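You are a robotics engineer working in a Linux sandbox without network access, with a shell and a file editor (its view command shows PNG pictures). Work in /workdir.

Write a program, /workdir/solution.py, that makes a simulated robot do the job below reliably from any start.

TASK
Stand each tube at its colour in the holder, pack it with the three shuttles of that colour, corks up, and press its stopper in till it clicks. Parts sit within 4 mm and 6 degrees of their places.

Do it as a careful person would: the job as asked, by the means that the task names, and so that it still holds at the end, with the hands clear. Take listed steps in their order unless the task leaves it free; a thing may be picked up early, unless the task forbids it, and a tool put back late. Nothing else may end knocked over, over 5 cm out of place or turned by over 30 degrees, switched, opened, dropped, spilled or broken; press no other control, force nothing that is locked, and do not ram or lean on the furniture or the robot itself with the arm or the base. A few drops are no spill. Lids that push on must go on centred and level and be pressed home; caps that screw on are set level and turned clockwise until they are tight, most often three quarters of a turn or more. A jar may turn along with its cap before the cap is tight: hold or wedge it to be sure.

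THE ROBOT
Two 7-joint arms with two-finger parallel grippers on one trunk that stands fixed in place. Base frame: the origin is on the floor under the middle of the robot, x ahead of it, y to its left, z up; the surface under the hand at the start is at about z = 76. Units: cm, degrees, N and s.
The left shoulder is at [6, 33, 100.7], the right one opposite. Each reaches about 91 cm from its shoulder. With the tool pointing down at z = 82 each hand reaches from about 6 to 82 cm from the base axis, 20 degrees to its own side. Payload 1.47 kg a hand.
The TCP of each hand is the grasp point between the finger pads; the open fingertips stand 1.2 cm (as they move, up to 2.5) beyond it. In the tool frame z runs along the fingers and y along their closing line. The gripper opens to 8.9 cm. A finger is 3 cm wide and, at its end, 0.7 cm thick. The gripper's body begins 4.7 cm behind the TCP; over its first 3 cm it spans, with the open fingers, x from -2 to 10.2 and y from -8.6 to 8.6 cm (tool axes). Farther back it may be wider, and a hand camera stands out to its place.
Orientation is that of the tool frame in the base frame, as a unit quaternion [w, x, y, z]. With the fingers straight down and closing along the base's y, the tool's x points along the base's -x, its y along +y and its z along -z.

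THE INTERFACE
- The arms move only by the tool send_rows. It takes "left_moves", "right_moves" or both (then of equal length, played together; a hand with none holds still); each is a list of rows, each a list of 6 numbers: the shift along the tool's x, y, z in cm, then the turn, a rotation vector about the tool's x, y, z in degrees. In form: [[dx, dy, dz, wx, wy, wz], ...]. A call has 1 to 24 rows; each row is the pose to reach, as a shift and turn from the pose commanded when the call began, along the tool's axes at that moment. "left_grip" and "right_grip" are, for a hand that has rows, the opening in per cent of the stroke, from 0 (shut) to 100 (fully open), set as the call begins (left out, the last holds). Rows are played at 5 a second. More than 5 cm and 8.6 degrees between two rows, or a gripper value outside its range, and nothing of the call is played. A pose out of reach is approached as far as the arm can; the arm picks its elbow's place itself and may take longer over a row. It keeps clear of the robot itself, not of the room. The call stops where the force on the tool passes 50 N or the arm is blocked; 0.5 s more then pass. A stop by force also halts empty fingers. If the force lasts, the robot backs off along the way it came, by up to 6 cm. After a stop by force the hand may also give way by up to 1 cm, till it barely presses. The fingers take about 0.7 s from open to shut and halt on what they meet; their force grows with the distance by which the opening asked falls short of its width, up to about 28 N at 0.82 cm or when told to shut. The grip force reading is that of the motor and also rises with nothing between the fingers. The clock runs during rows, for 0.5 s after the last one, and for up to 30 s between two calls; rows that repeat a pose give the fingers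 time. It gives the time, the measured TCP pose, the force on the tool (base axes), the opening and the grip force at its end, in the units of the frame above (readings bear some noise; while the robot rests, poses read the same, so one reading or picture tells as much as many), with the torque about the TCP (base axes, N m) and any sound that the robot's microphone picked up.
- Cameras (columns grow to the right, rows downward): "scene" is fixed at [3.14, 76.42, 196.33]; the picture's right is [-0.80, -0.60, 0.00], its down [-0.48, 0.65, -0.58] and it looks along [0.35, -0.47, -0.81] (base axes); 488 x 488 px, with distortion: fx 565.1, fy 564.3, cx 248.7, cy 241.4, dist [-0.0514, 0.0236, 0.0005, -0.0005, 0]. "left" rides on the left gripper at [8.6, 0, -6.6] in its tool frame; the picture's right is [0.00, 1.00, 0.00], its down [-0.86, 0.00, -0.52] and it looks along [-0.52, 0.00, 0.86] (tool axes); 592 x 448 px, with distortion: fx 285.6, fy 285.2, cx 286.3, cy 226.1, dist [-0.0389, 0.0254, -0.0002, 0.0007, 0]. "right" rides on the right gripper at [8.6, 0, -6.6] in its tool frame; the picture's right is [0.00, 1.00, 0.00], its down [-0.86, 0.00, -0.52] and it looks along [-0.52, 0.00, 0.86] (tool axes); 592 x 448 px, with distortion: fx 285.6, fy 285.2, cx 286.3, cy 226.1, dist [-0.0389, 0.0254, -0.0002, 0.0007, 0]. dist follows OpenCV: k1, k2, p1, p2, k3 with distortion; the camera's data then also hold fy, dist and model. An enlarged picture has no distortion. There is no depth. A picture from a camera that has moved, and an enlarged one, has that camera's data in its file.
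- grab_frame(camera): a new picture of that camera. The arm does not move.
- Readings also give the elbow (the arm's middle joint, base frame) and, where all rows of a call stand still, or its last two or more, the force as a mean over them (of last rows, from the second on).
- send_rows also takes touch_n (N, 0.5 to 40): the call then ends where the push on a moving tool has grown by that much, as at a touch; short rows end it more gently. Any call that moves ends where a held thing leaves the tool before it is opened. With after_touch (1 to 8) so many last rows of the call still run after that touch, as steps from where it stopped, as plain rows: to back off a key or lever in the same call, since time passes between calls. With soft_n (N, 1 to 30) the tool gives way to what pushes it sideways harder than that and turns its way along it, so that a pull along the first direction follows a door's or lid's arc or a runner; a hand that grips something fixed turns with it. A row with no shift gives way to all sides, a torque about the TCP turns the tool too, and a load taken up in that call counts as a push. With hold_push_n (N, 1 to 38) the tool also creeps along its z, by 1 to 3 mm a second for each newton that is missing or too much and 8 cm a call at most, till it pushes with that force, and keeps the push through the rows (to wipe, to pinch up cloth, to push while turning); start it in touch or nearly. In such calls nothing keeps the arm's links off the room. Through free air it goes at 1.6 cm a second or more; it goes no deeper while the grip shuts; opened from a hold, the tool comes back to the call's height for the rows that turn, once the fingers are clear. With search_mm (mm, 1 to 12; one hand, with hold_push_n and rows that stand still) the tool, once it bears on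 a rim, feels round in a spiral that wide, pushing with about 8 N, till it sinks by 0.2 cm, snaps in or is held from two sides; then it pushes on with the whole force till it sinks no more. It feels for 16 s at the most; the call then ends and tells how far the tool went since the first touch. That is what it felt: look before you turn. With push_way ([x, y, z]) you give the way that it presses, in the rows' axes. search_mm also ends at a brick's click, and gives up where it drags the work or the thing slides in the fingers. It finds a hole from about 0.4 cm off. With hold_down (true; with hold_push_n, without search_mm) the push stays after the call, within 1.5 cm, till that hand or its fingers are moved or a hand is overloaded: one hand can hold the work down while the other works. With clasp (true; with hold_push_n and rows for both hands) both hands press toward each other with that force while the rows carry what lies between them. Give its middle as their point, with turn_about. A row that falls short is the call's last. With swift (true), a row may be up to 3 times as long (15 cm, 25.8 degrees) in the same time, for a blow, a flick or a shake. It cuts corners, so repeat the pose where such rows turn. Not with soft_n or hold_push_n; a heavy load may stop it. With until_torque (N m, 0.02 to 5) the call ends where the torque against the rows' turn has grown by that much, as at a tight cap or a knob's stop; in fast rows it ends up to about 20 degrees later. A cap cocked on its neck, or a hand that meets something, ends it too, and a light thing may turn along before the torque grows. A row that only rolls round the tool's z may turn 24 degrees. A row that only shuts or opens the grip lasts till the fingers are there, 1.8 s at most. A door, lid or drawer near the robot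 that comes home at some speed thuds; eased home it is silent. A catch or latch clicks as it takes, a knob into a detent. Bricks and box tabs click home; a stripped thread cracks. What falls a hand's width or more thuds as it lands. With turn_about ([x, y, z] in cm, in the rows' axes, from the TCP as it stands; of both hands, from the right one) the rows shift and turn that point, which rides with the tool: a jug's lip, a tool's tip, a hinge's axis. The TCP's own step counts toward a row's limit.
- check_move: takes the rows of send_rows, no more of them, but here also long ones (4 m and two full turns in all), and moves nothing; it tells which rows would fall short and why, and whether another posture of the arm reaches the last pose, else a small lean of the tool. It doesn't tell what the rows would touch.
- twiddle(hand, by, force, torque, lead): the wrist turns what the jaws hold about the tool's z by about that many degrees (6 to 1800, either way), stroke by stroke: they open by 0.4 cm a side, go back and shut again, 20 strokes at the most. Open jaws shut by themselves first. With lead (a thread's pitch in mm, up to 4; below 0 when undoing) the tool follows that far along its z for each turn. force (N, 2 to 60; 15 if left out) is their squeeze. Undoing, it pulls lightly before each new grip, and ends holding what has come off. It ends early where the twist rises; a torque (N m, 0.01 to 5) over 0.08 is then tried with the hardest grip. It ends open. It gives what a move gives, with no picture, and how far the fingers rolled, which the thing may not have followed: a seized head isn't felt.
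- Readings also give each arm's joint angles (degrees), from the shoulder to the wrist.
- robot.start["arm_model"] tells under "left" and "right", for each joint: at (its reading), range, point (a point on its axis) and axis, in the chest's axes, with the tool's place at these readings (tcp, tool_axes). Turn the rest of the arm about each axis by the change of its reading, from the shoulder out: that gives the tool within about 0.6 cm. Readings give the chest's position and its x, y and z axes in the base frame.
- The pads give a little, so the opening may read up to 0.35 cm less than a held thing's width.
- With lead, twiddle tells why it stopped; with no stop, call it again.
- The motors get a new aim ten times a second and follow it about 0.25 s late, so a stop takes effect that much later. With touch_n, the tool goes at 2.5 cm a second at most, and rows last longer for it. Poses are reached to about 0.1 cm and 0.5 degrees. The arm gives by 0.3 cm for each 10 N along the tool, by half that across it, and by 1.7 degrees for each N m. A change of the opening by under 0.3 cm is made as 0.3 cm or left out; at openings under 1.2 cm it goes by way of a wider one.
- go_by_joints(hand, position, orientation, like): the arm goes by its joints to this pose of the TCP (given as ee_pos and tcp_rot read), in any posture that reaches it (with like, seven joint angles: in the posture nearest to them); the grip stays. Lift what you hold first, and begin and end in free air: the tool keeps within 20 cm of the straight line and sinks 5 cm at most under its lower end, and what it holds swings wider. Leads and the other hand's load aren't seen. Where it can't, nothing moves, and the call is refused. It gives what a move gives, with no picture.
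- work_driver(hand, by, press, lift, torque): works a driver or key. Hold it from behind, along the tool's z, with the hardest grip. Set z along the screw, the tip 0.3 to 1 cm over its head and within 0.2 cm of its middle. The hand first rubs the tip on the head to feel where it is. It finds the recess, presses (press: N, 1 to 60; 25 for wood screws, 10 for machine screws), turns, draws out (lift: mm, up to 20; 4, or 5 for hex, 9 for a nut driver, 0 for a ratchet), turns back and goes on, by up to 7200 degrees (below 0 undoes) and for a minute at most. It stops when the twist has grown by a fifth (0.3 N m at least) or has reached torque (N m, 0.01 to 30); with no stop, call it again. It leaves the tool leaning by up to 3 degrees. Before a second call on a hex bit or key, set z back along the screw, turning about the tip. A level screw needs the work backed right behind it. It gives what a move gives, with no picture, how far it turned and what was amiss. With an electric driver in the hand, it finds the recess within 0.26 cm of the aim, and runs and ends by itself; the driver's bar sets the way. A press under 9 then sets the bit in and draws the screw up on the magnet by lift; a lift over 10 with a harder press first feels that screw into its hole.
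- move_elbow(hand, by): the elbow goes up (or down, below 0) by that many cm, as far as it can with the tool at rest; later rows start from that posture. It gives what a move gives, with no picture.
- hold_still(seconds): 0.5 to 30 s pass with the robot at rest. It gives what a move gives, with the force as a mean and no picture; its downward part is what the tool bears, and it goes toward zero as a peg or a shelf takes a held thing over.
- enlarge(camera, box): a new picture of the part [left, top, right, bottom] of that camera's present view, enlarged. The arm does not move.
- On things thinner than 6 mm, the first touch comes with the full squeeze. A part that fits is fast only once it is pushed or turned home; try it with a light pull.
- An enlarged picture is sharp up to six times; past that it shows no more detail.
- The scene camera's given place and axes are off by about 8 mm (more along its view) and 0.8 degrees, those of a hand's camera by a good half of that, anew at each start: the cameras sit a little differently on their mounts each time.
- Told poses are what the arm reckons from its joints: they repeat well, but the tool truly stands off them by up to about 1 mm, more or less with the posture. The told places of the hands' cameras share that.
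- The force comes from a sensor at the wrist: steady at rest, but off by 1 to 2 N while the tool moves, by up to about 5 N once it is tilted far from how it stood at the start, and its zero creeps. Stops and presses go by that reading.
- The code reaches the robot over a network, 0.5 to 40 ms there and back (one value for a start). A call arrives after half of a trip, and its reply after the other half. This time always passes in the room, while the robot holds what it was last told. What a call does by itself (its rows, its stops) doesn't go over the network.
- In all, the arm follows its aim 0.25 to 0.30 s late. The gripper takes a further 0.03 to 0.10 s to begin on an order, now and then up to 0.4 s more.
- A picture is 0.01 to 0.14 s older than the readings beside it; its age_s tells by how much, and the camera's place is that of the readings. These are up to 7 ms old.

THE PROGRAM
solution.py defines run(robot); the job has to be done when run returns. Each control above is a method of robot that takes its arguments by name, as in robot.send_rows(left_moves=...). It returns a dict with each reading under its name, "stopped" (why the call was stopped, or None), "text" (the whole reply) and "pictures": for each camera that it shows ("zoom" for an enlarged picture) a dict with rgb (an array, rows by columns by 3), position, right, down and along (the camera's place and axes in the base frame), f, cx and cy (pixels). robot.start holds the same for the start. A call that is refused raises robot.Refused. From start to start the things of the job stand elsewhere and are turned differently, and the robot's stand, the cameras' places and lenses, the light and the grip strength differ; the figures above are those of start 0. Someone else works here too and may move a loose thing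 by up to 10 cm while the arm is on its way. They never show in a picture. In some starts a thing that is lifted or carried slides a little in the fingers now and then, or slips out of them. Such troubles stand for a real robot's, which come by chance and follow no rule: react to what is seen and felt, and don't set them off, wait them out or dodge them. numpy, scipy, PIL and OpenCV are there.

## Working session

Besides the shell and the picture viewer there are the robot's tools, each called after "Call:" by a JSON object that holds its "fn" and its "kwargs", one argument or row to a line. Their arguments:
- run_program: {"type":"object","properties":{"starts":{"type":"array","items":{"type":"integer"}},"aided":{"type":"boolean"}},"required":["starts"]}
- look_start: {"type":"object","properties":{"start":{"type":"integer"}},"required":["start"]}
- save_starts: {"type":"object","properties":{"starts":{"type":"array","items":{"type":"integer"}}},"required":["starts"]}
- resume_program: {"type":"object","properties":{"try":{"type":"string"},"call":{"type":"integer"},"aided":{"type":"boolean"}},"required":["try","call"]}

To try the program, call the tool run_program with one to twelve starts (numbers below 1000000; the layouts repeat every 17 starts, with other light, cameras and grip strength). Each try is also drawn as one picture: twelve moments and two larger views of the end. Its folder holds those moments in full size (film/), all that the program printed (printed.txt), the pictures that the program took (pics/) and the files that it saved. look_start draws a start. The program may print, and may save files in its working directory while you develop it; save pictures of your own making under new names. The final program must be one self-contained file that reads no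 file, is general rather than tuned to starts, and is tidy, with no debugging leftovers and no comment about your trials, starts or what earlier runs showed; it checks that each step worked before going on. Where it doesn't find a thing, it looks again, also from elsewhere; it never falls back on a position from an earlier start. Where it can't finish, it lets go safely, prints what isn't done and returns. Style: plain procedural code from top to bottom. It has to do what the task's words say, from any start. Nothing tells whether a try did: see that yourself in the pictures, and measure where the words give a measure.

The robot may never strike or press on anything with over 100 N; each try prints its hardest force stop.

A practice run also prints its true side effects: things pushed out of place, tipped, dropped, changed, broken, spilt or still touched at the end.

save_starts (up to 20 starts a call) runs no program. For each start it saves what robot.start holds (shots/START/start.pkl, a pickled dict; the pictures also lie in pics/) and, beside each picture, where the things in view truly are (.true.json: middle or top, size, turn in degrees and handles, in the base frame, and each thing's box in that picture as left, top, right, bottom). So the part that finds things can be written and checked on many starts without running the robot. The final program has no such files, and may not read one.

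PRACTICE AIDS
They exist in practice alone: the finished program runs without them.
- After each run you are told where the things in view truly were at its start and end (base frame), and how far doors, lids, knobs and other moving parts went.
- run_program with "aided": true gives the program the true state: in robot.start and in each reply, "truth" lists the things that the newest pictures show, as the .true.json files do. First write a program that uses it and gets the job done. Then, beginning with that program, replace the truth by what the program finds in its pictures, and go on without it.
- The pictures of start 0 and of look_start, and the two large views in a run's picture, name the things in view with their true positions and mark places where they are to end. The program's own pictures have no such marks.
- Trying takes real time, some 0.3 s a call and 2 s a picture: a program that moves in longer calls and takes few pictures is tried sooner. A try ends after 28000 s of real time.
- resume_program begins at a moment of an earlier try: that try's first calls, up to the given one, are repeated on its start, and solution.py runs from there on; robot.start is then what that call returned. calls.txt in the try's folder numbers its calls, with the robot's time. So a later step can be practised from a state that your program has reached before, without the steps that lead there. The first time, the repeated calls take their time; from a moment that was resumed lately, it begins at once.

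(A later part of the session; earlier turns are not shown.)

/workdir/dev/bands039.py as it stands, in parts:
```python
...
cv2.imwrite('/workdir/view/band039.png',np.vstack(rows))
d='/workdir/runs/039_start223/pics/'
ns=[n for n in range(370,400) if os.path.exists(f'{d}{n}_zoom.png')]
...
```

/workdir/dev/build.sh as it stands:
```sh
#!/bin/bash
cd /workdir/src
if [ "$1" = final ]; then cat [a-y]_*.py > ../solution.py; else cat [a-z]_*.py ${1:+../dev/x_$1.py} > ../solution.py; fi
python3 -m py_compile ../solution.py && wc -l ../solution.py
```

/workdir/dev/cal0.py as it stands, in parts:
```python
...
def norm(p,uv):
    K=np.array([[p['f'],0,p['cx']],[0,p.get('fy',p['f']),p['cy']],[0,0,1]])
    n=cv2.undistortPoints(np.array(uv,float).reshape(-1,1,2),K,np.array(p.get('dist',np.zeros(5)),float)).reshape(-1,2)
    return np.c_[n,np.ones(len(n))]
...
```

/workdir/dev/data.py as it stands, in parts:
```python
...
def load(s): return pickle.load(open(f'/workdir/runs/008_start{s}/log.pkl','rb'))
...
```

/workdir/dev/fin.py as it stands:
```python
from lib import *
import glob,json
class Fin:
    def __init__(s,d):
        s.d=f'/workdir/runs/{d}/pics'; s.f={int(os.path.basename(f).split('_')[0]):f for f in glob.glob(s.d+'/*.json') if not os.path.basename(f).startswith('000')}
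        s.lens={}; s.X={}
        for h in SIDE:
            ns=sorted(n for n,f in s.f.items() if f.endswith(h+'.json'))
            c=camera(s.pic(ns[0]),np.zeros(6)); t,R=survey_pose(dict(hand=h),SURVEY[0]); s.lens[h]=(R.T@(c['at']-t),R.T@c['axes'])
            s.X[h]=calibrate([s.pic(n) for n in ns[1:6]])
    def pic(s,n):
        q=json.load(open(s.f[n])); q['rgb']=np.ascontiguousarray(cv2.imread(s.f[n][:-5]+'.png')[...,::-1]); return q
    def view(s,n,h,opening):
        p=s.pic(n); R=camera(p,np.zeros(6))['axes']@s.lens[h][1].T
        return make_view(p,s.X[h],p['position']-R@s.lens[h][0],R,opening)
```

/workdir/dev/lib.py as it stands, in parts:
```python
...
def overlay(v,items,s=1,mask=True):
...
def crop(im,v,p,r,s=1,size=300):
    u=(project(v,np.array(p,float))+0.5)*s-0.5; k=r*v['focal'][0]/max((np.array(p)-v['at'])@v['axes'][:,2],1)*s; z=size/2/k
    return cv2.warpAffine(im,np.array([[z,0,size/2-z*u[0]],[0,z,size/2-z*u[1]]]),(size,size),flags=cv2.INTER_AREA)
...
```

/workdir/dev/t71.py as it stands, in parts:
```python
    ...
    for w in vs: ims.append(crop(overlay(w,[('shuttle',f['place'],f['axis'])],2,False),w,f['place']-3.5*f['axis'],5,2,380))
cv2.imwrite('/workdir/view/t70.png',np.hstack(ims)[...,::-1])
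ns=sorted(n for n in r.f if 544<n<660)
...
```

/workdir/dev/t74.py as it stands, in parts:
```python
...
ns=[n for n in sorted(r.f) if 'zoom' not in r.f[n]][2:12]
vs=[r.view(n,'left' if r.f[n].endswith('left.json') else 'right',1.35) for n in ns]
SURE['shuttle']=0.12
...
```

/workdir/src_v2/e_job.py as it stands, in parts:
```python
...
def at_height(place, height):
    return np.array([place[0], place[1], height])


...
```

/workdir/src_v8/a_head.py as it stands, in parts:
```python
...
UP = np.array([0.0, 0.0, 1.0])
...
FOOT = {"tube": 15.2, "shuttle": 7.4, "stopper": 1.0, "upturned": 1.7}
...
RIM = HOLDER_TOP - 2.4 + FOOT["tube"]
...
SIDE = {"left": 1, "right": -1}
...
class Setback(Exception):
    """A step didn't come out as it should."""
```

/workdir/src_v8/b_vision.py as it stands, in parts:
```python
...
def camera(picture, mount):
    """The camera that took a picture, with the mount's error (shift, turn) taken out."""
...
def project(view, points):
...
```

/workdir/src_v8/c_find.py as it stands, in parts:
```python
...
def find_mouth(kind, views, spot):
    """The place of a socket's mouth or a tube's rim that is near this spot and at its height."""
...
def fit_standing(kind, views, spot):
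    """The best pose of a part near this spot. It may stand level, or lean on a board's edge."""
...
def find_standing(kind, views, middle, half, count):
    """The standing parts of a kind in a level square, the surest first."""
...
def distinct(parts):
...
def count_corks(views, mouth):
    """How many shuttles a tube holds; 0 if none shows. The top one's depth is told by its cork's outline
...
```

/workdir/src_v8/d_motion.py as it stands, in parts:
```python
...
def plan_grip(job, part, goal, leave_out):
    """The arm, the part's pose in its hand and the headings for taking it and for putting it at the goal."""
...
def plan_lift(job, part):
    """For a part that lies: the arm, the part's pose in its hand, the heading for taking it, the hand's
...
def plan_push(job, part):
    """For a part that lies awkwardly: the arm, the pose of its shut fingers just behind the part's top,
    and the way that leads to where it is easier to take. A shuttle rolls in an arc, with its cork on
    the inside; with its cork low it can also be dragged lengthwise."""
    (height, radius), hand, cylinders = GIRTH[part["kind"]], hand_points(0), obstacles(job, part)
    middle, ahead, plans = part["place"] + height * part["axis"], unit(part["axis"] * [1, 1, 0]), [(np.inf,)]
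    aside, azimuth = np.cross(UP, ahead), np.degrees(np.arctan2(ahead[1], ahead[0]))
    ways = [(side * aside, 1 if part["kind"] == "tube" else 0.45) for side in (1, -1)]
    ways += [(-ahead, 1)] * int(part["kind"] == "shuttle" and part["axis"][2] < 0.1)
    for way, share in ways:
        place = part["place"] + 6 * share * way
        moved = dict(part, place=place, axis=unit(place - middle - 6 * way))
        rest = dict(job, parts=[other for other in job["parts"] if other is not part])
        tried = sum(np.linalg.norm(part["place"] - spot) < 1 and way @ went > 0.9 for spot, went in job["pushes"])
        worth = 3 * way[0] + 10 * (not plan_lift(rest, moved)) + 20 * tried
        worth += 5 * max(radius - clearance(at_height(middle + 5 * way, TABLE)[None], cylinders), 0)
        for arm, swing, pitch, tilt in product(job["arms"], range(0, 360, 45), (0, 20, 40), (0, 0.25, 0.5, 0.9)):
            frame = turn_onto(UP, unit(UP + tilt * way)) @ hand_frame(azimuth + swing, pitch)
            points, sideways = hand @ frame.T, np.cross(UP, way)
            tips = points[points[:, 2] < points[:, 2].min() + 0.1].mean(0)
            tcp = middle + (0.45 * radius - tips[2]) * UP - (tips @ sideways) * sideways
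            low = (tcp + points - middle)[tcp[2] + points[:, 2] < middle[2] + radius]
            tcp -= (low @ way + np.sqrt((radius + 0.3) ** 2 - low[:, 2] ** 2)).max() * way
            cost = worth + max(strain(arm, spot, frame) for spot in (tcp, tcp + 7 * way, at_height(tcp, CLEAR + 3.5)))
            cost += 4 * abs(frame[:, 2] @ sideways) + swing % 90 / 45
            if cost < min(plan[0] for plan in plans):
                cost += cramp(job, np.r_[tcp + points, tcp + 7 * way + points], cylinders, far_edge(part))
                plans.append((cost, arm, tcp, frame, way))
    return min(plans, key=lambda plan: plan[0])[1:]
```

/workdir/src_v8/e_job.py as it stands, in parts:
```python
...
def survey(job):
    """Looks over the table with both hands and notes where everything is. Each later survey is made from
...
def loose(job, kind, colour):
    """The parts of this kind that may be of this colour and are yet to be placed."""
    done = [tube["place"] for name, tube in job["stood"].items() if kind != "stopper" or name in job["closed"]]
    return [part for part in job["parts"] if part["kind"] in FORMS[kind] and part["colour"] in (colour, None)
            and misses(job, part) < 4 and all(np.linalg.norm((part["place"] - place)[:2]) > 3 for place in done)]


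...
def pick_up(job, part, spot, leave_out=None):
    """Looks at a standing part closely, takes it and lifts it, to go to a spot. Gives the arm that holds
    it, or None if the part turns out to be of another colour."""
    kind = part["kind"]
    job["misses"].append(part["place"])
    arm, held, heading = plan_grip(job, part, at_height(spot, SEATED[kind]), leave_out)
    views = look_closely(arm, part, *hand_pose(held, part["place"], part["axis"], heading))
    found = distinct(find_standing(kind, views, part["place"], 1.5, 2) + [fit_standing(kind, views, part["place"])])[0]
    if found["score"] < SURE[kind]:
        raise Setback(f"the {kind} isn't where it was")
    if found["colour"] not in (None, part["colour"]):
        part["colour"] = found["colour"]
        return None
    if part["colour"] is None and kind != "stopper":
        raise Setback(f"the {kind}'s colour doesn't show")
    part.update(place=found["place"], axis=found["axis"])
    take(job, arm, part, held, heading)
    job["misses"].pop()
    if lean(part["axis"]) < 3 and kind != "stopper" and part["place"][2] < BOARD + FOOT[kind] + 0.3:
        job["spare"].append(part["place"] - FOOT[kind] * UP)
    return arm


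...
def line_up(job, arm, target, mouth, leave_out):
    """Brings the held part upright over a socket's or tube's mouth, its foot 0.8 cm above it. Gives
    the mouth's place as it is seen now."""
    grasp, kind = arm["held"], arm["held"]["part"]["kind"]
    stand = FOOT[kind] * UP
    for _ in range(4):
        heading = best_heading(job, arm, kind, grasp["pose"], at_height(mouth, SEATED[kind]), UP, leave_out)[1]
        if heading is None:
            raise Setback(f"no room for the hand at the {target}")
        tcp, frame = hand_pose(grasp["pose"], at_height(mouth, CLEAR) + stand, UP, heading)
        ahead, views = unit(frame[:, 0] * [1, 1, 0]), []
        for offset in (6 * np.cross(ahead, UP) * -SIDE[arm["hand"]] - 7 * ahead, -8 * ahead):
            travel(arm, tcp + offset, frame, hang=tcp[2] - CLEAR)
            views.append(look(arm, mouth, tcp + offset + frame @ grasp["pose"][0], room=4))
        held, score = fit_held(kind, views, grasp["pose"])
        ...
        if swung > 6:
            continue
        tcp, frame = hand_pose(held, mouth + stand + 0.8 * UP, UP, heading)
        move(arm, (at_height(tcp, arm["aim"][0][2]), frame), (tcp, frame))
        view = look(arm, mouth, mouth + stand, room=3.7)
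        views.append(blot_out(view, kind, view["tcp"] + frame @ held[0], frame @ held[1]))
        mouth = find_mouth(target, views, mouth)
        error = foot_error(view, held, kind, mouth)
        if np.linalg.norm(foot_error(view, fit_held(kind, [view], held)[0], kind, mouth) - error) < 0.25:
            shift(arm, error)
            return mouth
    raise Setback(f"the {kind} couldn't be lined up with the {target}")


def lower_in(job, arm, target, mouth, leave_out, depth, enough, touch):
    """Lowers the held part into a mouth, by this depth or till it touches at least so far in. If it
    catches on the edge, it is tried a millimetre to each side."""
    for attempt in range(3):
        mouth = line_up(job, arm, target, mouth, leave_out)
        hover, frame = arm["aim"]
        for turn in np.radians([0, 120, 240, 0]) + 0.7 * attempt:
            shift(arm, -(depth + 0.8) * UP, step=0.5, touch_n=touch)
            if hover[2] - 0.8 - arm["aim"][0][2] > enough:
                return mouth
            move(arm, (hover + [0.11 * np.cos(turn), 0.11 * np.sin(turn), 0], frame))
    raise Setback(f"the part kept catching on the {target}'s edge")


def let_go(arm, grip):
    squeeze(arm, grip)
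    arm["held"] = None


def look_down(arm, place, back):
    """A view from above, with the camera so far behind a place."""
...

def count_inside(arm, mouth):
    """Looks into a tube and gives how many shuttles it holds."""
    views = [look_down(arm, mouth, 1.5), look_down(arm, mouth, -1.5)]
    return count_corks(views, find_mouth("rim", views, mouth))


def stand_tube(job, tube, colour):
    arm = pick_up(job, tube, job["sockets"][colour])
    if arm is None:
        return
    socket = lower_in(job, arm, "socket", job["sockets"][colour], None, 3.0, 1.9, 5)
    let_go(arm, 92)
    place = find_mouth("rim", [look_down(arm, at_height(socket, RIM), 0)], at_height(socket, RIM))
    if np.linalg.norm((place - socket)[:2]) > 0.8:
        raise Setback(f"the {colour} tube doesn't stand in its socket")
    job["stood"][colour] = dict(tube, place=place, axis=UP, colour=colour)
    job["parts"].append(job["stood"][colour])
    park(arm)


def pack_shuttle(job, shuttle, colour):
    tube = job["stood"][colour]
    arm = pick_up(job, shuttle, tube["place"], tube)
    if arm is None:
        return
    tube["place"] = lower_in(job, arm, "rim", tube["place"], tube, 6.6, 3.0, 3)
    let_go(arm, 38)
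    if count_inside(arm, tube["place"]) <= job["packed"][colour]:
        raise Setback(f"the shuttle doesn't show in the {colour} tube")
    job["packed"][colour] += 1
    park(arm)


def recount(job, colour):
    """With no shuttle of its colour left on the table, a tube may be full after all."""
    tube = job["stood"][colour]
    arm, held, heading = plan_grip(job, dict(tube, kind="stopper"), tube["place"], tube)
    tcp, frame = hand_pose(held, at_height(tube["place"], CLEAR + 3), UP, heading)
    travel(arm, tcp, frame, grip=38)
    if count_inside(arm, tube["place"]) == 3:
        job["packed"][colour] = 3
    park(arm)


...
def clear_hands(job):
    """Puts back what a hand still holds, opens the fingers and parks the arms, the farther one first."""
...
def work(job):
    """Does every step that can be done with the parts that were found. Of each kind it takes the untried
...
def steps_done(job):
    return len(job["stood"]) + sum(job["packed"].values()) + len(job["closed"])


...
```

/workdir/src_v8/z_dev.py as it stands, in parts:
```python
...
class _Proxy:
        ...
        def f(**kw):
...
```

```bash
cd /workdir/dev; cat > t76.py <<'E'
from fin import *
r=Fin('039_start223'); c=np.array([65.9,-0.75,RIM]); ims=[]
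for n in sorted(r.f):
    if 370<=n<=606:
        h='left' if r.f[n].endswith('left.json') else 'right'
        q=json.load(open(r.f[n])); d=c-q['position']
        if np.linalg.norm(d)>38 or d@q['along']<0.6*np.linalg.norm(d): continue
        v=r.view(n,h,2.5); u=project(v,c)
        if not (20<u[0]<v['rgb'].shape[1]-20 and 20<u[1]<v['rgb'].shape[0]-20): continue
        try: m=find_mouth('rim',[v],c)-c
        except Setback: m=None
        print(n,h,m)
        im=crop(overlay(v,[('rim',c,UP)],2,False),v,c,6.5,2,260); cv2.putText(im,str(n),(2,18),0,0.7,(255,255,0),2); ims.append(im)
ims+=[0*ims[0]]*(-len(ims)%6)
cv2.imwrite('/workdir/view/t70.png',np.vstack([np.hstack(ims[i:i+6]) for i in range(0,len(ims),6)])[...,::-1])
E
python3 t76.py
```

```text
374 right [-0.05 -0.15  0.  ]
376 right [-0.01 -0.12  0.  ]
378 right [ 0.01 -0.17  0.  ]
385 right [-1.94 -0.86  0.  ]
388 right [-1.93 -0.9   0.  ]
433 left [-1.77 -0.67  0.  ]
459 right [-1.8  -0.63  0.  ]
501 left [-1.9  -0.79  0.  ]
504 left [-1.79 -0.27  0.  ]
506 left [-1.71 -0.65  0.  ]
523 right [-1.82 -0.41  0.  ]
526 right [-1.91 -0.77  0.  ]
528 right [-1.82 -0.88  0.  ]
556 right [-1.03  0.19  0.  ]
558 right [-1.7  -0.85  0.  ]
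560 right [-1.93 -1.11  0.  ]
566 right [-1.92 -1.    0.  ]
569 right None
591 right [-0.01 -0.05  0.  ]
593 right [-0.   -0.08  0.  ]
595 right [-0.02 -0.06  0.  ]
601 right [ 0.02 -0.09  0.  ]
605 right [ 0.01 -0.09  0.  ]
```

View /workdir/view/t70.png

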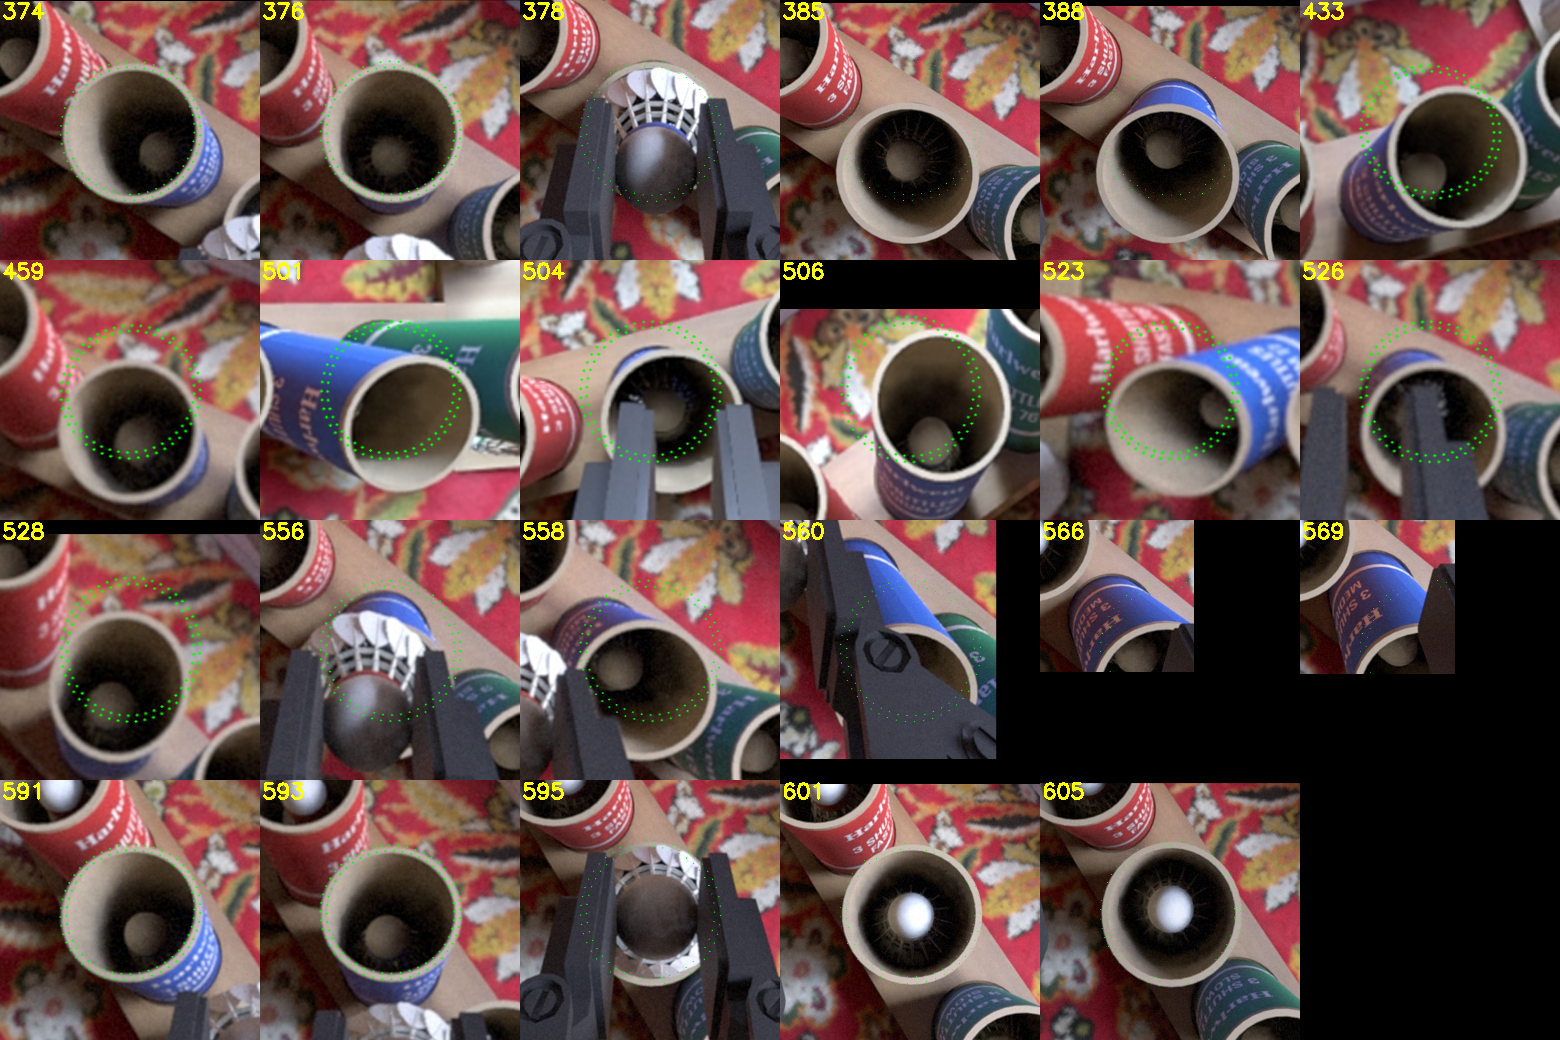

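```bash
cd /workdir; cat src/z_dev.py; ls dev/x_*; python3 - <<'E'
p='src/e_job.py'; s=open(p).read()
def rep(old,new):
    global s
    assert s.count(old)==1,old; s=s.replace(old,new)
rep("""    found = distinct(find_standing(kind, views, part["place"], 1.5, 2) + [fit_standing(kind, views, part["place"])])[0]
""","""    fits = [fit_standing(kind, views, part["place"] + rise * UP) for rise in (0, 0.5)]
    found = distinct(find_standing(kind, views, part["place"], 1.5, 2) + fits)[0]
""")
rep("""    stand = FOOT[kind] * UP
    for _ in range(4):
""","""    stand = FOOT[kind] * UP
    for slack in (0.25, 0.35, 0.45, 0.45):
""")
rep("""mouth) - error) < 0.25:""","""mouth) - error) < slack:""")
rep('''def lower_in(job, arm, target''','''def check_upright(job, colour, mouth):
    """A tube can jam askew in its socket. It then has to be stood again."""
    if np.linalg.norm((mouth - job["sockets"][colour])[:2]) > 0.8:
        job["stood"].pop(colour, None)
        raise Setback(f"the {colour} tube doesn't stand upright in its socket")


def lower_in(job, arm, target''')
rep("""        mouth = line_up(job, arm, target, mouth, leave_out)
        hover""","""        mouth = line_up(job, arm, target, mouth, leave_out)
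        if target == "rim":
            check_upright(job, leave_out["colour"], mouth)
        hover""")
rep('''def count_inside(arm, mouth):
    """Looks into a tube and gives how many shuttles it holds."""
    views = [look_down(arm, mouth, 1.5), look_down(arm, mouth, -1.5)]
    return count_corks(views, find_mouth("rim", views, mouth))
''','''def count_inside(arm, tube):
    """Looks into a tube, notes where its mouth is and gives how many shuttles it holds."""
    views = [look_down(arm, tube["place"], back) for back in (1.5, -1.5)]
    tube["place"] = find_mouth("rim", views, tube["place"])
    return count_corks(views, tube["place"])
''')
rep("""    socket = lower_in(job, arm, "socket", job["sockets"][colour], None, 3.0, 1.9, 5)
    let_go(arm, 92)
    place = find_mouth("rim", [look_down(arm, at_height(socket, RIM), 0)], at_height(socket, RIM))
    if np.linalg.norm((place - socket)[:2]) > 0.8:
        raise Setback(f"the {colour} tube doesn't stand in its socket")
""","""    job["sockets"][colour] = socket = lower_in(job, arm, "socket", job["sockets"][colour], None, 3.0, 1.9, 5)
    let_go(arm, 92)
    place = find_mouth("rim", [look_down(arm, at_height(socket, RIM), 0)], at_height(socket, RIM))
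    check_upright(job, colour, place)
""")
rep("""    if count_inside(arm, tube["place"]) <= job["packed"][colour]:
        raise Setback(f"the shuttle doesn't show in the {colour} tube")
    job["packed"][colour] += 1
""","""    inside = count_inside(arm, tube) > job["packed"][colour]
    job["packed"][colour] += inside
    check_upright(job, colour, tube["place"])
    if not inside:
        raise Setback(f"the shuttle doesn't show in the {colour} tube")
""")
rep("""count_inside(arm, tube["place"]) == 3""","""count_inside(arm, tube) == 3""")
open(p,'w').write(s)
E
cd dev; cat > t77.py <<'E'
from fin import *
import lib
r=Fin('039_start223')
socks={'red':np.array([66.6,8.7,79.6]),'green':np.array([65.2,-10.3,79.6]),'blue':np.array([65.9,-.75,79.6])}
lo,hi=int(sys.argv[1]),int(sys.argv[2])
ns=[n for n in sorted(r.f) if lo<=n<=hi and 'zoom' not in r.f[n]]; it=iter(ns); print(ns)
def tp(arm):
    p=r.pic(next(it)); h=arm['hand']; R=camera(p,np.zeros(6))['axes']@r.lens[h][1].T
    return p,p['position']-R@r.lens[h][0],R,1.35
lib.take_picture=tp; lib.glide=lambda *a,**k:None; lib.park=lambda a:None
stood={c:dict(kind='tube',place=at_height(p,RIM),axis=UP,colour=c,score=1) for c,p in socks.items() if c!='blue'}
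job=dict(arms=[dict(hand=h,mount=r.X[h]) for h in SIDE],surveys=1,sockets=socks,parts=[],misses=[],pushes=[],spare=[],stood=stood,packed=dict(red=2,green=2,blue=2),closed=set())
lib.survey(job); print(job['sockets'])
for p in job['parts']: print(p['kind'],p['colour'],p['place'],p['axis'],round(p['score'],2))
t=loose(job,'tube','blue')[0]; print(plan_grip(job,t,at_height(socks['blue'],RIM),None)[1:])
E
(python3 t77.py 410 480 > /tmp/a.txt 2>&1 &  python3 t77.py 485 545 > /tmp/b.txt 2>&1; wait); cat /tmp/a.txt /tmp/b.txt
```

```text
# ---- dev wrapper
import pickle, sys, time, traceback
_LOG, _OUT, _STATE = [], [], dict(n=0, call=0, reply={})
_run = run
def _say(*a): _OUT.append(f"[{_STATE['call']} t{_STATE['reply'].get('time', 0):.0f} p{_STATE['n']}] " + " ".join(str(x) for x in a))
def _fmt(v):
    if isinstance(v, dict) and "kind" in v: return f"<{v['kind']} {v['colour']} {np.round(v['place'], 2)} lean {lean(v['axis']):.1f} s{v['score']:.2f}>"
    if isinstance(v, dict): return v.get("hand", "{}")
    if isinstance(v, tuple) and len(v) == 2 and all(getattr(x, "shape", 0) == (3,) for x in v): return f"{np.round(v[0], 2)} p{np.degrees(np.arctan2(v[1][0], -v[1][2])):.1f} r{np.degrees(v[1][1]):.1f}"
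    if isinstance(v, (list, tuple)): return "[" + ", ".join(_fmt(x) for x in v) + "]"
    if isinstance(v, np.ndarray): return str(np.round(v, 2)) if v.size < 7 else "M"
    if isinstance(v, (float, np.floating)): return f"{v:.2f}"
    return str(v)
class _Proxy:
    def __init__(s, r): s._r = r; s.start = r.start; s.Refused = r.Refused
    def __getattr__(s, name):
        def f(**kw):
            r = getattr(s._r, name)(**kw); _STATE["call"] += 1
            pics = {k: {a: b for a, b in p.items() if a != "rgb"} for k, p in (r.get("pictures") or {}).items()}
            if pics: _STATE["n"] += 1
            if "time" in r: _STATE["reply"] = r
            stack = [f.name for f in traceback.extract_stack()[:-1] if not f.name.startswith(("_", "<"))]
            _LOG.append(dict(call=_STATE["call"], name=name, kw=kw, pics=pics, n=_STATE["n"], stack=stack[-6:], now={k: v for k, v in r.items() if k not in ("pictures", "text")}, heard=[l for l in r["text"].split("\n") if "heard" in l]))
            if r.get("stopped") and "row's line" not in r["stopped"]: _say("STOP", r["stopped"])
            if _LOG[-1]["heard"]: _say(_LOG[-1]["heard"])
            return r
        return f
def _trace(name, args=True):
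    g = globals().get(name)
    if g is None: return
    def _w(*a, **k):
        if args == "pre": _say(">>", name, *[_fmt(x) for x in a[1:]])
        t = time.process_time()
        r = g(*a, **k)
        if args != "pre" and not (name == "find_standing" and len(a[1]) > 3): _say(name, *([_fmt(x) for x in a if isinstance(x, str)] if args else []), "->", _fmt(r))
        if name == "calibrate": _STATE.setdefault("mounts", []).append(r)
        if name == "survey": _say("world", "%.1fs" % (time.process_time() - t), {k: v.round(2) for k, v in a[0]["sockets"].items()}, *["\n      " + _fmt(p) for p in a[0]["parts"]])
        _LOG.append(dict(fn=name, call=_STATE["call"], n=_STATE["n"], res=r if name in ("fit_held", "line_up", "lower_in", "count_corks", "find_standing") else None, args=[x for x in a if isinstance(x, (str, tuple, np.ndarray))]))
        return r
    _w.__name__ = name
    globals()[name] = _w
for _n in ("stand_tube", "pack_shuttle", "close_tube", "survey", "pick_up", "clear_hands", "recount", "recover"): _trace(_n, "pre")
for _n in ("calibrate", "plan_grip", "fit_held", "line_up", "lower_in", "count_corks", "find_standing", "plan_lift", "plan_push"): _trace(_n)
def _sb(self, *a):
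    Exception.__init__(self, *a); _say("SETBACK", *a); _STATE.setdefault("sb", []).append(str(a[0])[:40])
Setback.__init__ = _sb
def run(robot):
    globals()["print"] = lambda *a: _say(*a) if a[0] == "setback:" else sys.stdout.write(" ".join(map(str, a)) + "\n")
    try: _run(_Proxy(robot))
    except Exception: _say(traceback.format_exc()); print(traceback.format_exc()[-120:])
    print([x[:28] for x in _STATE.get("sb", []) if not x.startswith("fake")][:6])
    pickle.dump(dict(log=_LOG, mounts=_STATE.get("mounts"), start={k: v for k, v in robot.start.items() if k != "pictures"}), open("log.pkl", "wb")); open("out.txt", "w").write("\n".join(_OUT) + "\n")
dev/x_drop.py
dev/x_slip.py
dev/x_state.py
dev/x_tubes.py
[420, 424, 427, 433, 436, 440, 445, 450, 453, 456, 459, 462, 467, 470]
{'red': array([66.6,  8.7, 79.6]), 'green': array([ 65.2, -10.3,  79.6]), 'blue': array([65.9 , -0.75, 79.6 ])}
tube red [66.6  8.7 92.4] [0. 0. 1.] 1
tube green [ 65.2 -10.3  92.4] [0. 0. 1.] 1
tube blue [63.91 -1.45 92.31] [-0.17 -0.03  0.99] 0.66
shuttle blue [ 80.34 -39.83  83.98] [ 0.21 -0.1   0.97] 0.5
shuttle red [ 75.93 -21.78  83.98] [ 0.02 -0.01  1.  ] 0.47
shuttle green [ 61.1  -12.59  81.42] [-0.01  0.95  0.3 ] 0.39
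shuttle red [71.37 10.17 86.  ] [ 0.33 -0.05  0.94] 0.37
stopper None [55.76 20.76 77.81] [0. 0. 1.] 0.7
stopper None [58.77 46.02 77.63] [0.03 0.16 0.99] 0.69
stopper None [59.64 31.87 77.83] [0. 0. 1.] 0.69
[(array([ 0.34,  0.  , -0.73]), array([ 0.42,  0.  , -0.91])), np.float64(52.58238325483474)]
[494, 497, 501, 504, 506, 511, 514, 517, 520, 523, 526, 528, 533, 537]
{'red': array([66.6,  8.7, 79.6]), 'green': array([ 65.2, -10.3,  79.6]), 'blue': array([65.9 , -0.75, 79.6 ])}
tube red [66.6  8.7 92.4] [0. 0. 1.] 1
tube green [ 65.2 -10.3  92.4] [0. 0. 1.] 1
tube blue [64.13 -1.49 92.37] [-0.14 -0.05  0.99] 0.63
shuttle blue [ 80.39 -39.83  83.97] [ 0.22 -0.12  0.97] 0.48
shuttle red [ 75.37 -21.03  84.21] [0. 0. 1.] 0.42
stopper None [58.75 45.97 77.61] [0.09 0.1  0.99] 0.66
stopper None [55.75 20.75 77.69] [-0.    0.01  1.  ] 0.65
stopper None [59.66 31.87 77.83] [0. 0. 1.] 0.65
[(array([ 0.34,  0.  , -0.73]), array([ 0.42,  0.  , -0.91])), np.float64(64.46166450666655)]
```

```bash
cd /workdir/dev; cat > t78.py <<'E'
import pickle,glob,numpy as np
tot=0; offs=[]
for d in sorted(glob.glob('/workdir/runs/03[0-8]_*')):
    try: L=pickle.load(open(d+'/log.pkl','rb'))['log']
    except Exception as e: continue
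    M=[l for l in L if l.get('fn')=='find_mouth' and l.get('res') is not None]
    S=[np.array(l['res']) for l in M if l['args'][0]=='socket']
    for l in M:
        if l['args'][0]=='rim' and S:
            o=min(np.linalg.norm((np.array(l['res'])-s)[:2]) for s in S); tot+=1
            if o<5: offs.append(o)
            if 0.45<o<5: print(d[-12:],l['n'],round(o,2))
print(tot,np.percentile(offs,[50,90,99,100]) if offs else None)
E
python3 t78.py; grep -n enlarge ../runs/039_start223/calls.txt | awk '$2>400 && $2<530' | head -40
```

```text
0 None
291:291 403.9 s enlarge
293:293 406.3 s enlarge
296:296 411.9 s enlarge
302:302 420.0 s enlarge
304:304 421.3 s enlarge
306:306 423.7 s enlarge
312:312 433.0 s enlarge
315:315 435.2 s enlarge
324:324 447.0 s enlarge
326:326 449.5 s enlarge
329:329 455.7 s enlarge
335:335 463.5 s enlarge
337:337 464.7 s enlarge
339:339 468.0 s enlarge
345:345 476.1 s enlarge
348:348 478.5 s enlarge
358:358 490.8 s enlarge
360:360 493.3 s enlarge
363:363 498.6 s enlarge
```

```bash
cd /workdir; cat dev/x_state.py; cd dev; sed -i "s/'find_mouth'/'line_up'/" t78.py; python3 t78.py; cd ..; sed -n 338,350p runs/039_start223/calls.txt
```

```text
_S = [{'so': {'green': [66.86, 17.21, 79.6], 'blue': [58.4, 12.9, 79.6], 'red': [49.94, 8.59, 79.6]}, 'packed': {'red': 3, 'green': 2, 'blue': 0}, 'stood': ['red', 'green'], 'closed': set(), 'spare': [[64.7, 38.5, 76.8], [63.6, 57.4, 76.8], [64.2, 48.0, 76.8], [55.7, -7.7, 76.75], [63.9, -23.1, 76.75], [71.5, -15.1, 76.75], [55.1, -27.0, 76.75], [63.7, -15.3, 76.75], [71.3, -7.3, 76.75]]}]
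def _run(robot):
    job = dict(arms=[dict(robot=robot, hand=hand, reply=robot.start, aim=None, lens=None, mount=None, held=None) for hand in SIDE], surveys=0, parts=[], misses=[], pushes=[])
    H = [t for t in robot.start["truth"] if "holder" in t["name"]][0]["centre"]
    s = min(_S, key=lambda s: np.linalg.norm(np.array(s["so"]["blue"][:2]) - H[:2]))
    job.update(sockets={c: np.array(p) for c, p in s["so"].items()}, spare=[at_height(p, BOARD) for p in s["spare"]], packed=s["packed"], closed=s["closed"])
    job["stood"] = {c: dict(kind="tube", colour=c, place=at_height(job["sockets"][c], RIM), axis=UP, score=0.7) for c in s["stood"]}
    idle = 0
    while len(job["closed"]) < 3 and idle < 6:
        before = steps_done(job)
        try:
            clear_hands(job); survey(job); work(job)
        except (Setback, robot.Refused) as setback: print("setback:", setback)
        idle = 0 if steps_done(job) > before else idle + 1
    clear_hands(job); print(steps_done(job))
_pack = pack_shuttle
def pack_shuttle(job, shuttle, colour):
    raise RuntimeError("stood up")
def stand_tube(job, tube, colour):
    job["parts"] = [p for p in job["parts"] if p is not tube]
_lacking = lacking
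def lacking(job, kind, colour): return _lacking(job, kind, colour) * (colour != "blue") * (kind != "stopper")
032_start189 68 0.45
032_start190 106 0.45
033_start206 54 0.47
033_start206 62 0.46
033_start206 70 0.46
033_start206 78 0.48
033_start206 86 0.47
033_start206 115 0.49
297 [0.17233066 0.345392   0.46853246 0.4892656 ]
338 467.9 s send_rows
339 468.0 s enlarge
340 469.5 s send_rows
341 472.2 s send_rows
342 473.8 s send_rows
343 474.7 s send_rows
344 476.1 s send_rows
345 476.1 s enlarge
346 477.1 s send_rows
347 478.5 s send_rows
348 478.5 s enlarge
349 480.3 s send_rows
350 481.7 s send_rows
```

```bash
cd /workdir; sed -i 's/job\["sockets"\]\[colour\])\[:2\]) > 0.8:/job["sockets"][colour])[:2]) > 1.1:/' src/e_job.py; grep -n "def check_upright" -A6 src/e_job.py; cat > dev/x_wedge.py <<'E'
def _run(robot):
    job = dict(arms=[dict(robot=robot, hand=hand, reply=robot.start, aim=None, lens=None, mount=None, held=None) for hand in SIDE], surveys=0, parts=[], misses=[], pushes=[], spare=[], closed=set())
    job["sockets"] = {'red': np.array([66.6, 8.7, 79.6]), 'green': np.array([65.2, -10.3, 79.6]), 'blue': np.array([65.9, -.75, 79.6])}
    job["packed"] = dict(red=2, green=2, blue=2)
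    job["stood"] = {c: dict(kind="tube", colour=c, place=at_height(p, RIM), axis=UP, score=0.7) for c, p in job["sockets"].items()}
    for _ in range(4):
        if job["closed"]: break
        try:
            clear_hands(job); survey(job); work(job)
        except (Setback, robot.Refused) as setback: print("setback:", setback)
    clear_hands(job); print(steps_done(job))
_lacking = lacking
def lacking(job, kind, colour): return _lacking(job, kind, colour) * (colour == "blue")
E
dev/build.sh wedge
```

```text
233:def check_upright(job, colour, mouth):
234-    """A tube can jam askew in its socket. It then has to be stood again."""
235-    if np.linalg.norm((mouth - job["sockets"][colour])[:2]) > 1.1:
236-        job["stood"].pop(colour, None)
237-        raise Setback(f"the {colour} tube doesn't stand upright in its socket")
238-
239-
1495 ../solution.py
```

Call:
{"fn": "resume_program", "kwargs": {
  "try": "039_start223",
  "call": 348,
  "aided": true
}}

```text
start 223: the program ran to its end; ended at 983 s after 327 calls; force stops 0; side effects: none; picture: runs/040_start223/film.png
truly, at the start (base frame, cm): tube holder middle [65.9, -0.8, 77.8], turned 85.0 degrees; short green tube middle [68.1, 22.2, 84.4], turned -90.0 degrees; green-band shuttle middle [60.2, -21.7, 81.1], turned 90.0 degrees; green-band shuttle middle [68.0, -37.3, 81.1], turned 90.0 degrees; green-band shuttle middle [75.8, -29.5, 81.1], turned 90.0 degrees; short blue tube middle [68.3, 41.2, 84.4], turned -90.0 degrees; blue-band shuttle middle [60.2, -29.5, 81.1], turned 90.0 degrees; blue-band shuttle middle [68.0, -21.7, 81.1], turned 90.0 degrees; blue-band shuttle middle [79.8, -39.5, 80.9], turned -157.0 degrees; short red tube middle [68.2, 31.7, 84.4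], turned -90.0 degrees; red-band shuttle middle [60.2, -37.3, 81.1], turned 90.0 degrees; red-band shuttle middle [68.0, -29.5, 81.1], turned 90.0 degrees; red-band shuttle middle [75.8, -21.7, 81.1], turned 90.0 degrees; white tube stopper middle [58.6, 45.9, 77.9], turned -17.0 degrees; white tube stopper middle [59.5, 31.7, 78.0], turned 90.0 degrees; white tube stopper middle [55.6, 20.7, 78.0], turned -64.0 degrees
truly, at the end (base frame, cm): tube holder middle [65.9, -0.8, 77.8], turned 85.0 degrees; short green tube middle [65.2, -10.3, 84.8], turned -167.0 degrees; green-band shuttle middle [75.8, -29.5, 81.1], turned 90.0 degrees; short blue tube middle [65.0, -1.1, 85.2], turned -155.0 degrees; blue-band shuttle middle [65.0, -1.0, 84.9], turned 81.0 degrees; blue-band shuttle middle [38.6, -31.7, 77.9], turned -50.0 degrees; short red tube middle [66.7, 8.6, 84.8], turned -146.0 degrees; red-band shuttle middle [75.8, -21.7, 81.1], turned 90.0 degrees; white tube stopper middle [58.6, 45.9, 77.9], turned -17.0 degrees; white tube stopper middle [59.5, 31.7, 78.0], turned 90.0 degrees; white tube stopper middle [55.6, 20.7, 78.0], turned -64.0 degrees; tube board middle [63.9, 31.7, 76.4], turned -90.0 degrees; shuttle board middle [68.0, -29.5, 76.4], turned -90.0 degrees
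9
['stopped in row 3 (right hand', 'the fallen shuttle had to be', 'the fallen shuttle had to be', 'the fallen shuttle had to be']
```

```bash
cd /workdir; grep -v "^      <\(stopper\|tube red\|tube green\)" runs/040_start223/out.txt | cut -c1-260 | grep -v "find_standing\|calibrate" | head -70; python3 - <<'E'
import pickle,numpy as np
L=pickle.load(open('runs/040_start223/log.pkl','rb'))['log']; last=None
for l in L:
    T=[tuple(np.round(t['centre'],1)) for t in l.get('now',{}).get('truth',[]) if 'blue-band' in t['name'] and t['centre'][2]<81.5]
    if T and T!=last: print(l['call'],[tuple(map(float,t)) for t in T]); last=T
E
```

```text
[0 t0 p0] >> clear_hands
[14 t496 p2] >> survey
[47 t528 p12] world 32.6s {'red': array([66.6,  8.7, 79.6]), 'green': array([ 65.2, -10.3,  79.6]), 'blue': array([65.9 , -0.75, 79.6 ])} 
      <tube blue [65.9  -0.75 92.4 ] lean 0.0 s0.70> 
      <shuttle blue [ 80.4  -39.91  83.95] lean 13.6 s0.47> 
      <shuttle green [ 75.81 -29.58  84.2 ] lean 0.0 s0.47> 
      <shuttle red [ 75.84 -21.79  84.17] lean 0.0 s0.47> 
[47 t528 p12] >> pack_shuttle <shuttle blue [ 80.4  -39.91  83.95] lean 13.6 s0.47> blue
[47 t528 p12] >> pick_up <shuttle blue [ 80.4  -39.91  83.95] lean 13.6 s0.47> [65.9  -0.75 92.4 ] <tube blue [65.9  -0.75 92.4 ] lean 0.0 s0.70>
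[47 t528 p12] plan_grip -> [right, [-0.63  0.    2.01] p43.0 r0.0, -5.30]
[60 t578 p15] STOP stopped in row 3 (right hand): the held thing left the tool; the commanded pose is now the measured one
[60 t578 p15] ['heard: thud']
[60 t578 p15] SETBACK stopped in row 3 (right hand): the held thing left the tool; the commanded pose is now the measured one
[60 t578 p15] setback: stopped in row 3 (right hand): the held thing left the tool; the commanded pose is now the measured one
[60 t578 p15] >> clear_hands
[65 t585 p15] >> survey
[115 t627 p29] world 56.7s {'red': array([66.6,  8.7, 79.6]), 'green': array([ 65.2, -10.3,  79.6]), 'blue': array([65.9 , -0.75, 79.6 ])} 
      <tube blue [65.9  -0.75 92.4 ] lean 0.0 s0.70> 
      <shuttle blue [ 48.8  -36.39  77.29] lean 102.7 s0.47> 
      <shuttle green [ 75.82 -29.54  84.21] lean 0.0 s0.47> 
      <shuttle red [ 75.83 -21.75  84.2 ] lean 0.0 s0.46> 
[115 t627 p29] >> recover <shuttle blue [ 48.8  -36.39  77.29] lean 102.7 s0.47>
[122 t664 p31] plan_lift -> []
[122 t664 p31] plan_lift -> []
[122 t664 p31] plan_lift -> []
[122 t664 p31] plan_lift -> []
[122 t664 p31] plan_push -> [right, [ 49.33 -43.03  82.18], M, [-0.91  0.41  0.  ]]
[147 t710 p31] SETBACK the fallen shuttle had to be pushed clear
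[147 t710 p31] setback: the fallen shuttle had to be pushed clear
[147 t710 p31] >> clear_hands
[152 t715 p31] >> survey
[199 t756 p45] world 56.9s {'red': array([66.6,  8.7, 79.6]), 'green': array([ 65.2, -10.3,  79.6]), 'blue': array([65.9 , -0.75, 79.6 ])} 
      <tube blue [65.9  -0.75 92.4 ] lean 0.0 s0.70> 
      <shuttle blue [ 44.65 -32.03  77.29] lean 100.7 s0.56> 
      <shuttle red [ 75.97 -21.91  83.97] lean 0.8 s0.48> 
      <shuttle green [ 75.79 -29.54  84.18] lean 0.0 s0.45> 
[199 t756 p45] >> recover <shuttle blue [ 44.65 -32.03  77.29] lean 100.7 s0.56>
[206 t793 p47] plan_lift -> []
[206 t793 p47] plan_lift -> []
[206 t793 p47] plan_lift -> []
[206 t793 p47] plan_lift -> []
[206 t793 p47] plan_push -> [right, [ 43.14 -32.11  82.34], M, [-1.   -0.06  0.  ]]
[234 t842 p47] SETBACK the fallen shuttle had to be pushed clear
[234 t842 p47] setback: the fallen shuttle had to be pushed clear
[234 t842 p47] >> clear_hands
[239 t848 p47] >> survey
[285 t890 p61] world 58.1s {'red': array([66.6,  8.7, 79.6]), 'green': array([ 65.2, -10.3,  79.6]), 'blue': array([65.9 , -0.75, 79.6 ])} 
      <tube blue [65.9  -0.75 92.4 ] lean 0.0 s0.70> 
      <shuttle blue [ 41.89 -32.15  77.66] lean 96.2 s0.58> 
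      <shuttle red [ 75.88 -21.8   84.17] lean 0.0 s0.48> 
      <shuttle green [ 75.81 -29.55  84.22] lean 0.0 s0.46> 
[285 t890 p61] >> recover <shuttle blue [ 41.89 -32.15  77.66] lean 96.2 s0.58>
[293 t928 p63] plan_lift -> []
[293 t928 p63] plan_lift -> []
[293 t928 p63] plan_lift -> []
[293 t928 p63] plan_lift -> []
[293 t928 p63] plan_push -> [right, [ 35.91 -35.5   82.38], M, [-0.02  1.    0.  ]]
[321 t977 p63] SETBACK the fallen shuttle had to be pushed clear
[321 t977 p63] setback: the fallen shuttle had to be pushed clear
[321 t977 p63] >> clear_hands
1 [(79.8, -39.5, 80.9)]
60 [(50.2, -39.7, 77.9)]
61 [(47.6, -39.0, 77.9)]
62 [(47.5, -39.0, 77.9)]
130 [(47.3, -38.9, 77.9)]
131 [(47.1, -38.8, 77.9)]
132 [(46.6, -38.7, 77.9)]
133 [(46.4, -38.6, 77.9)]
134 [(45.7, -38.2, 77.9)]
135 [(45.5, -38.1, 77.9)]
136 [(41.9, -33.1, 77.9)]
137 [(41.8, -32.1, 77.9)]
214 [(41.3, -32.0, 77.9)]
216 [(40.9, -32.1, 77.9)]
218 [(40.3, -32.0, 77.9)]
220 [(39.7, -32.0, 77.9)]
222 [(39.4, -32.0, 77.9)]
224 [(38.9, -32.0, 77.9)]
301 [(38.8, -31.9, 77.9)]
302 [(38.8, -32.0, 77.9)]
303 [(38.8, -31.9, 77.9)]
304 [(38.8, -32.0, 77.9)]
305 [(38.8, -31.8, 77.9)]
308 [(38.7, -31.9, 77.9)]
309 [(38.7, -31.7, 77.9)]
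310 [(38.6, -31.7, 77.9)]
```

View /workdir/runs/040_start223/film.png

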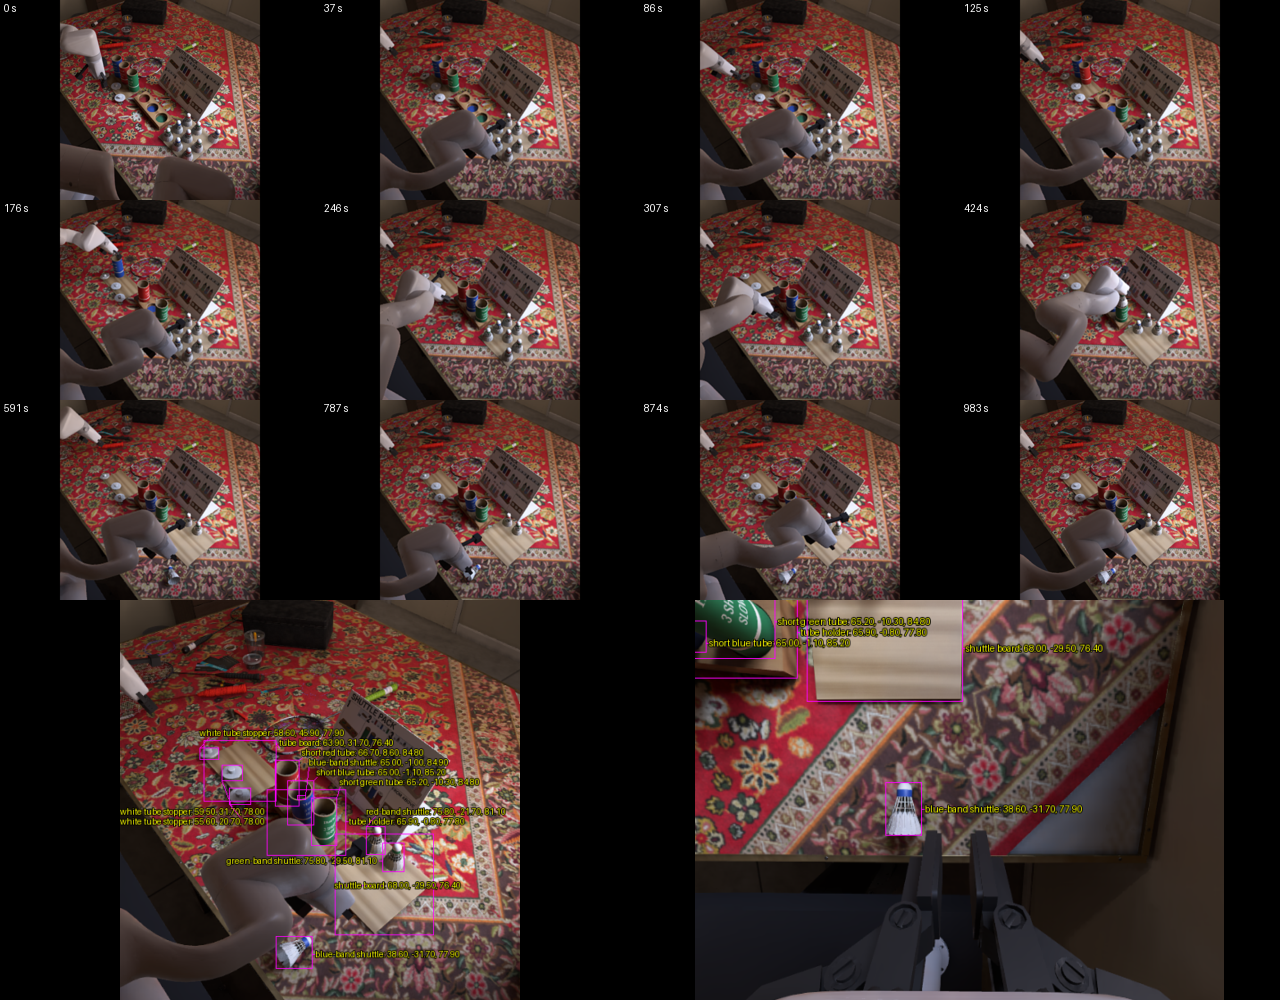

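```bash
cd /workdir; python3 - <<'E'
p='src/d_motion.py'; s=open(p).read()
old="""        worth = 3 * way[0] + 10 * (not plan_lift(rest, moved)) + 20 * tried
"""
new="""        worth = 3 * way[0] + 10 * (not plan_lift(rest, moved)) + 20 * tried + 4 * max(40 - middle[0] - 7 * way[0], 0)
"""
assert old in s; open(p,'w').write(s.replace(old,new))
E
awk 'length>120' src/[a-e]*.py
cat > dev/x_wedge.py <<'E'
def _run(robot):
    job = dict(arms=[dict(robot=robot, hand=hand, reply=robot.start, aim=None, lens=None, mount=None, held=None) for hand in SIDE], surveys=0, parts=[], misses=[], pushes=[], spare=[], closed=set())
    job["sockets"] = {'red': np.array([66.6, 8.7, 79.6]), 'green': np.array([65.2, -10.3, 79.6]), 'blue': np.array([65.9, -.75, 79.6])}
    job["packed"] = dict(red=2, green=2, blue=2)
    job["stood"] = {c: dict(kind="tube", colour=c, place=at_height(p, RIM), axis=UP, score=0.7) for c, p in job["sockets"].items() if c != "blue"}
    for _ in range(2):
        if "blue" in job["stood"]: break
        try:
            clear_hands(job); survey(job); work(job)
        except (Setback, robot.Refused) as setback: print("setback:", setback)
    clear_hands(job); print(steps_done(job))
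_lacking = lacking
def lacking(job, kind, colour): return _lacking(job, kind, colour) * (colour == "blue") * (kind == "tube")
E
dev/build.sh wedge
```

```text
1495 ../solution.py
```

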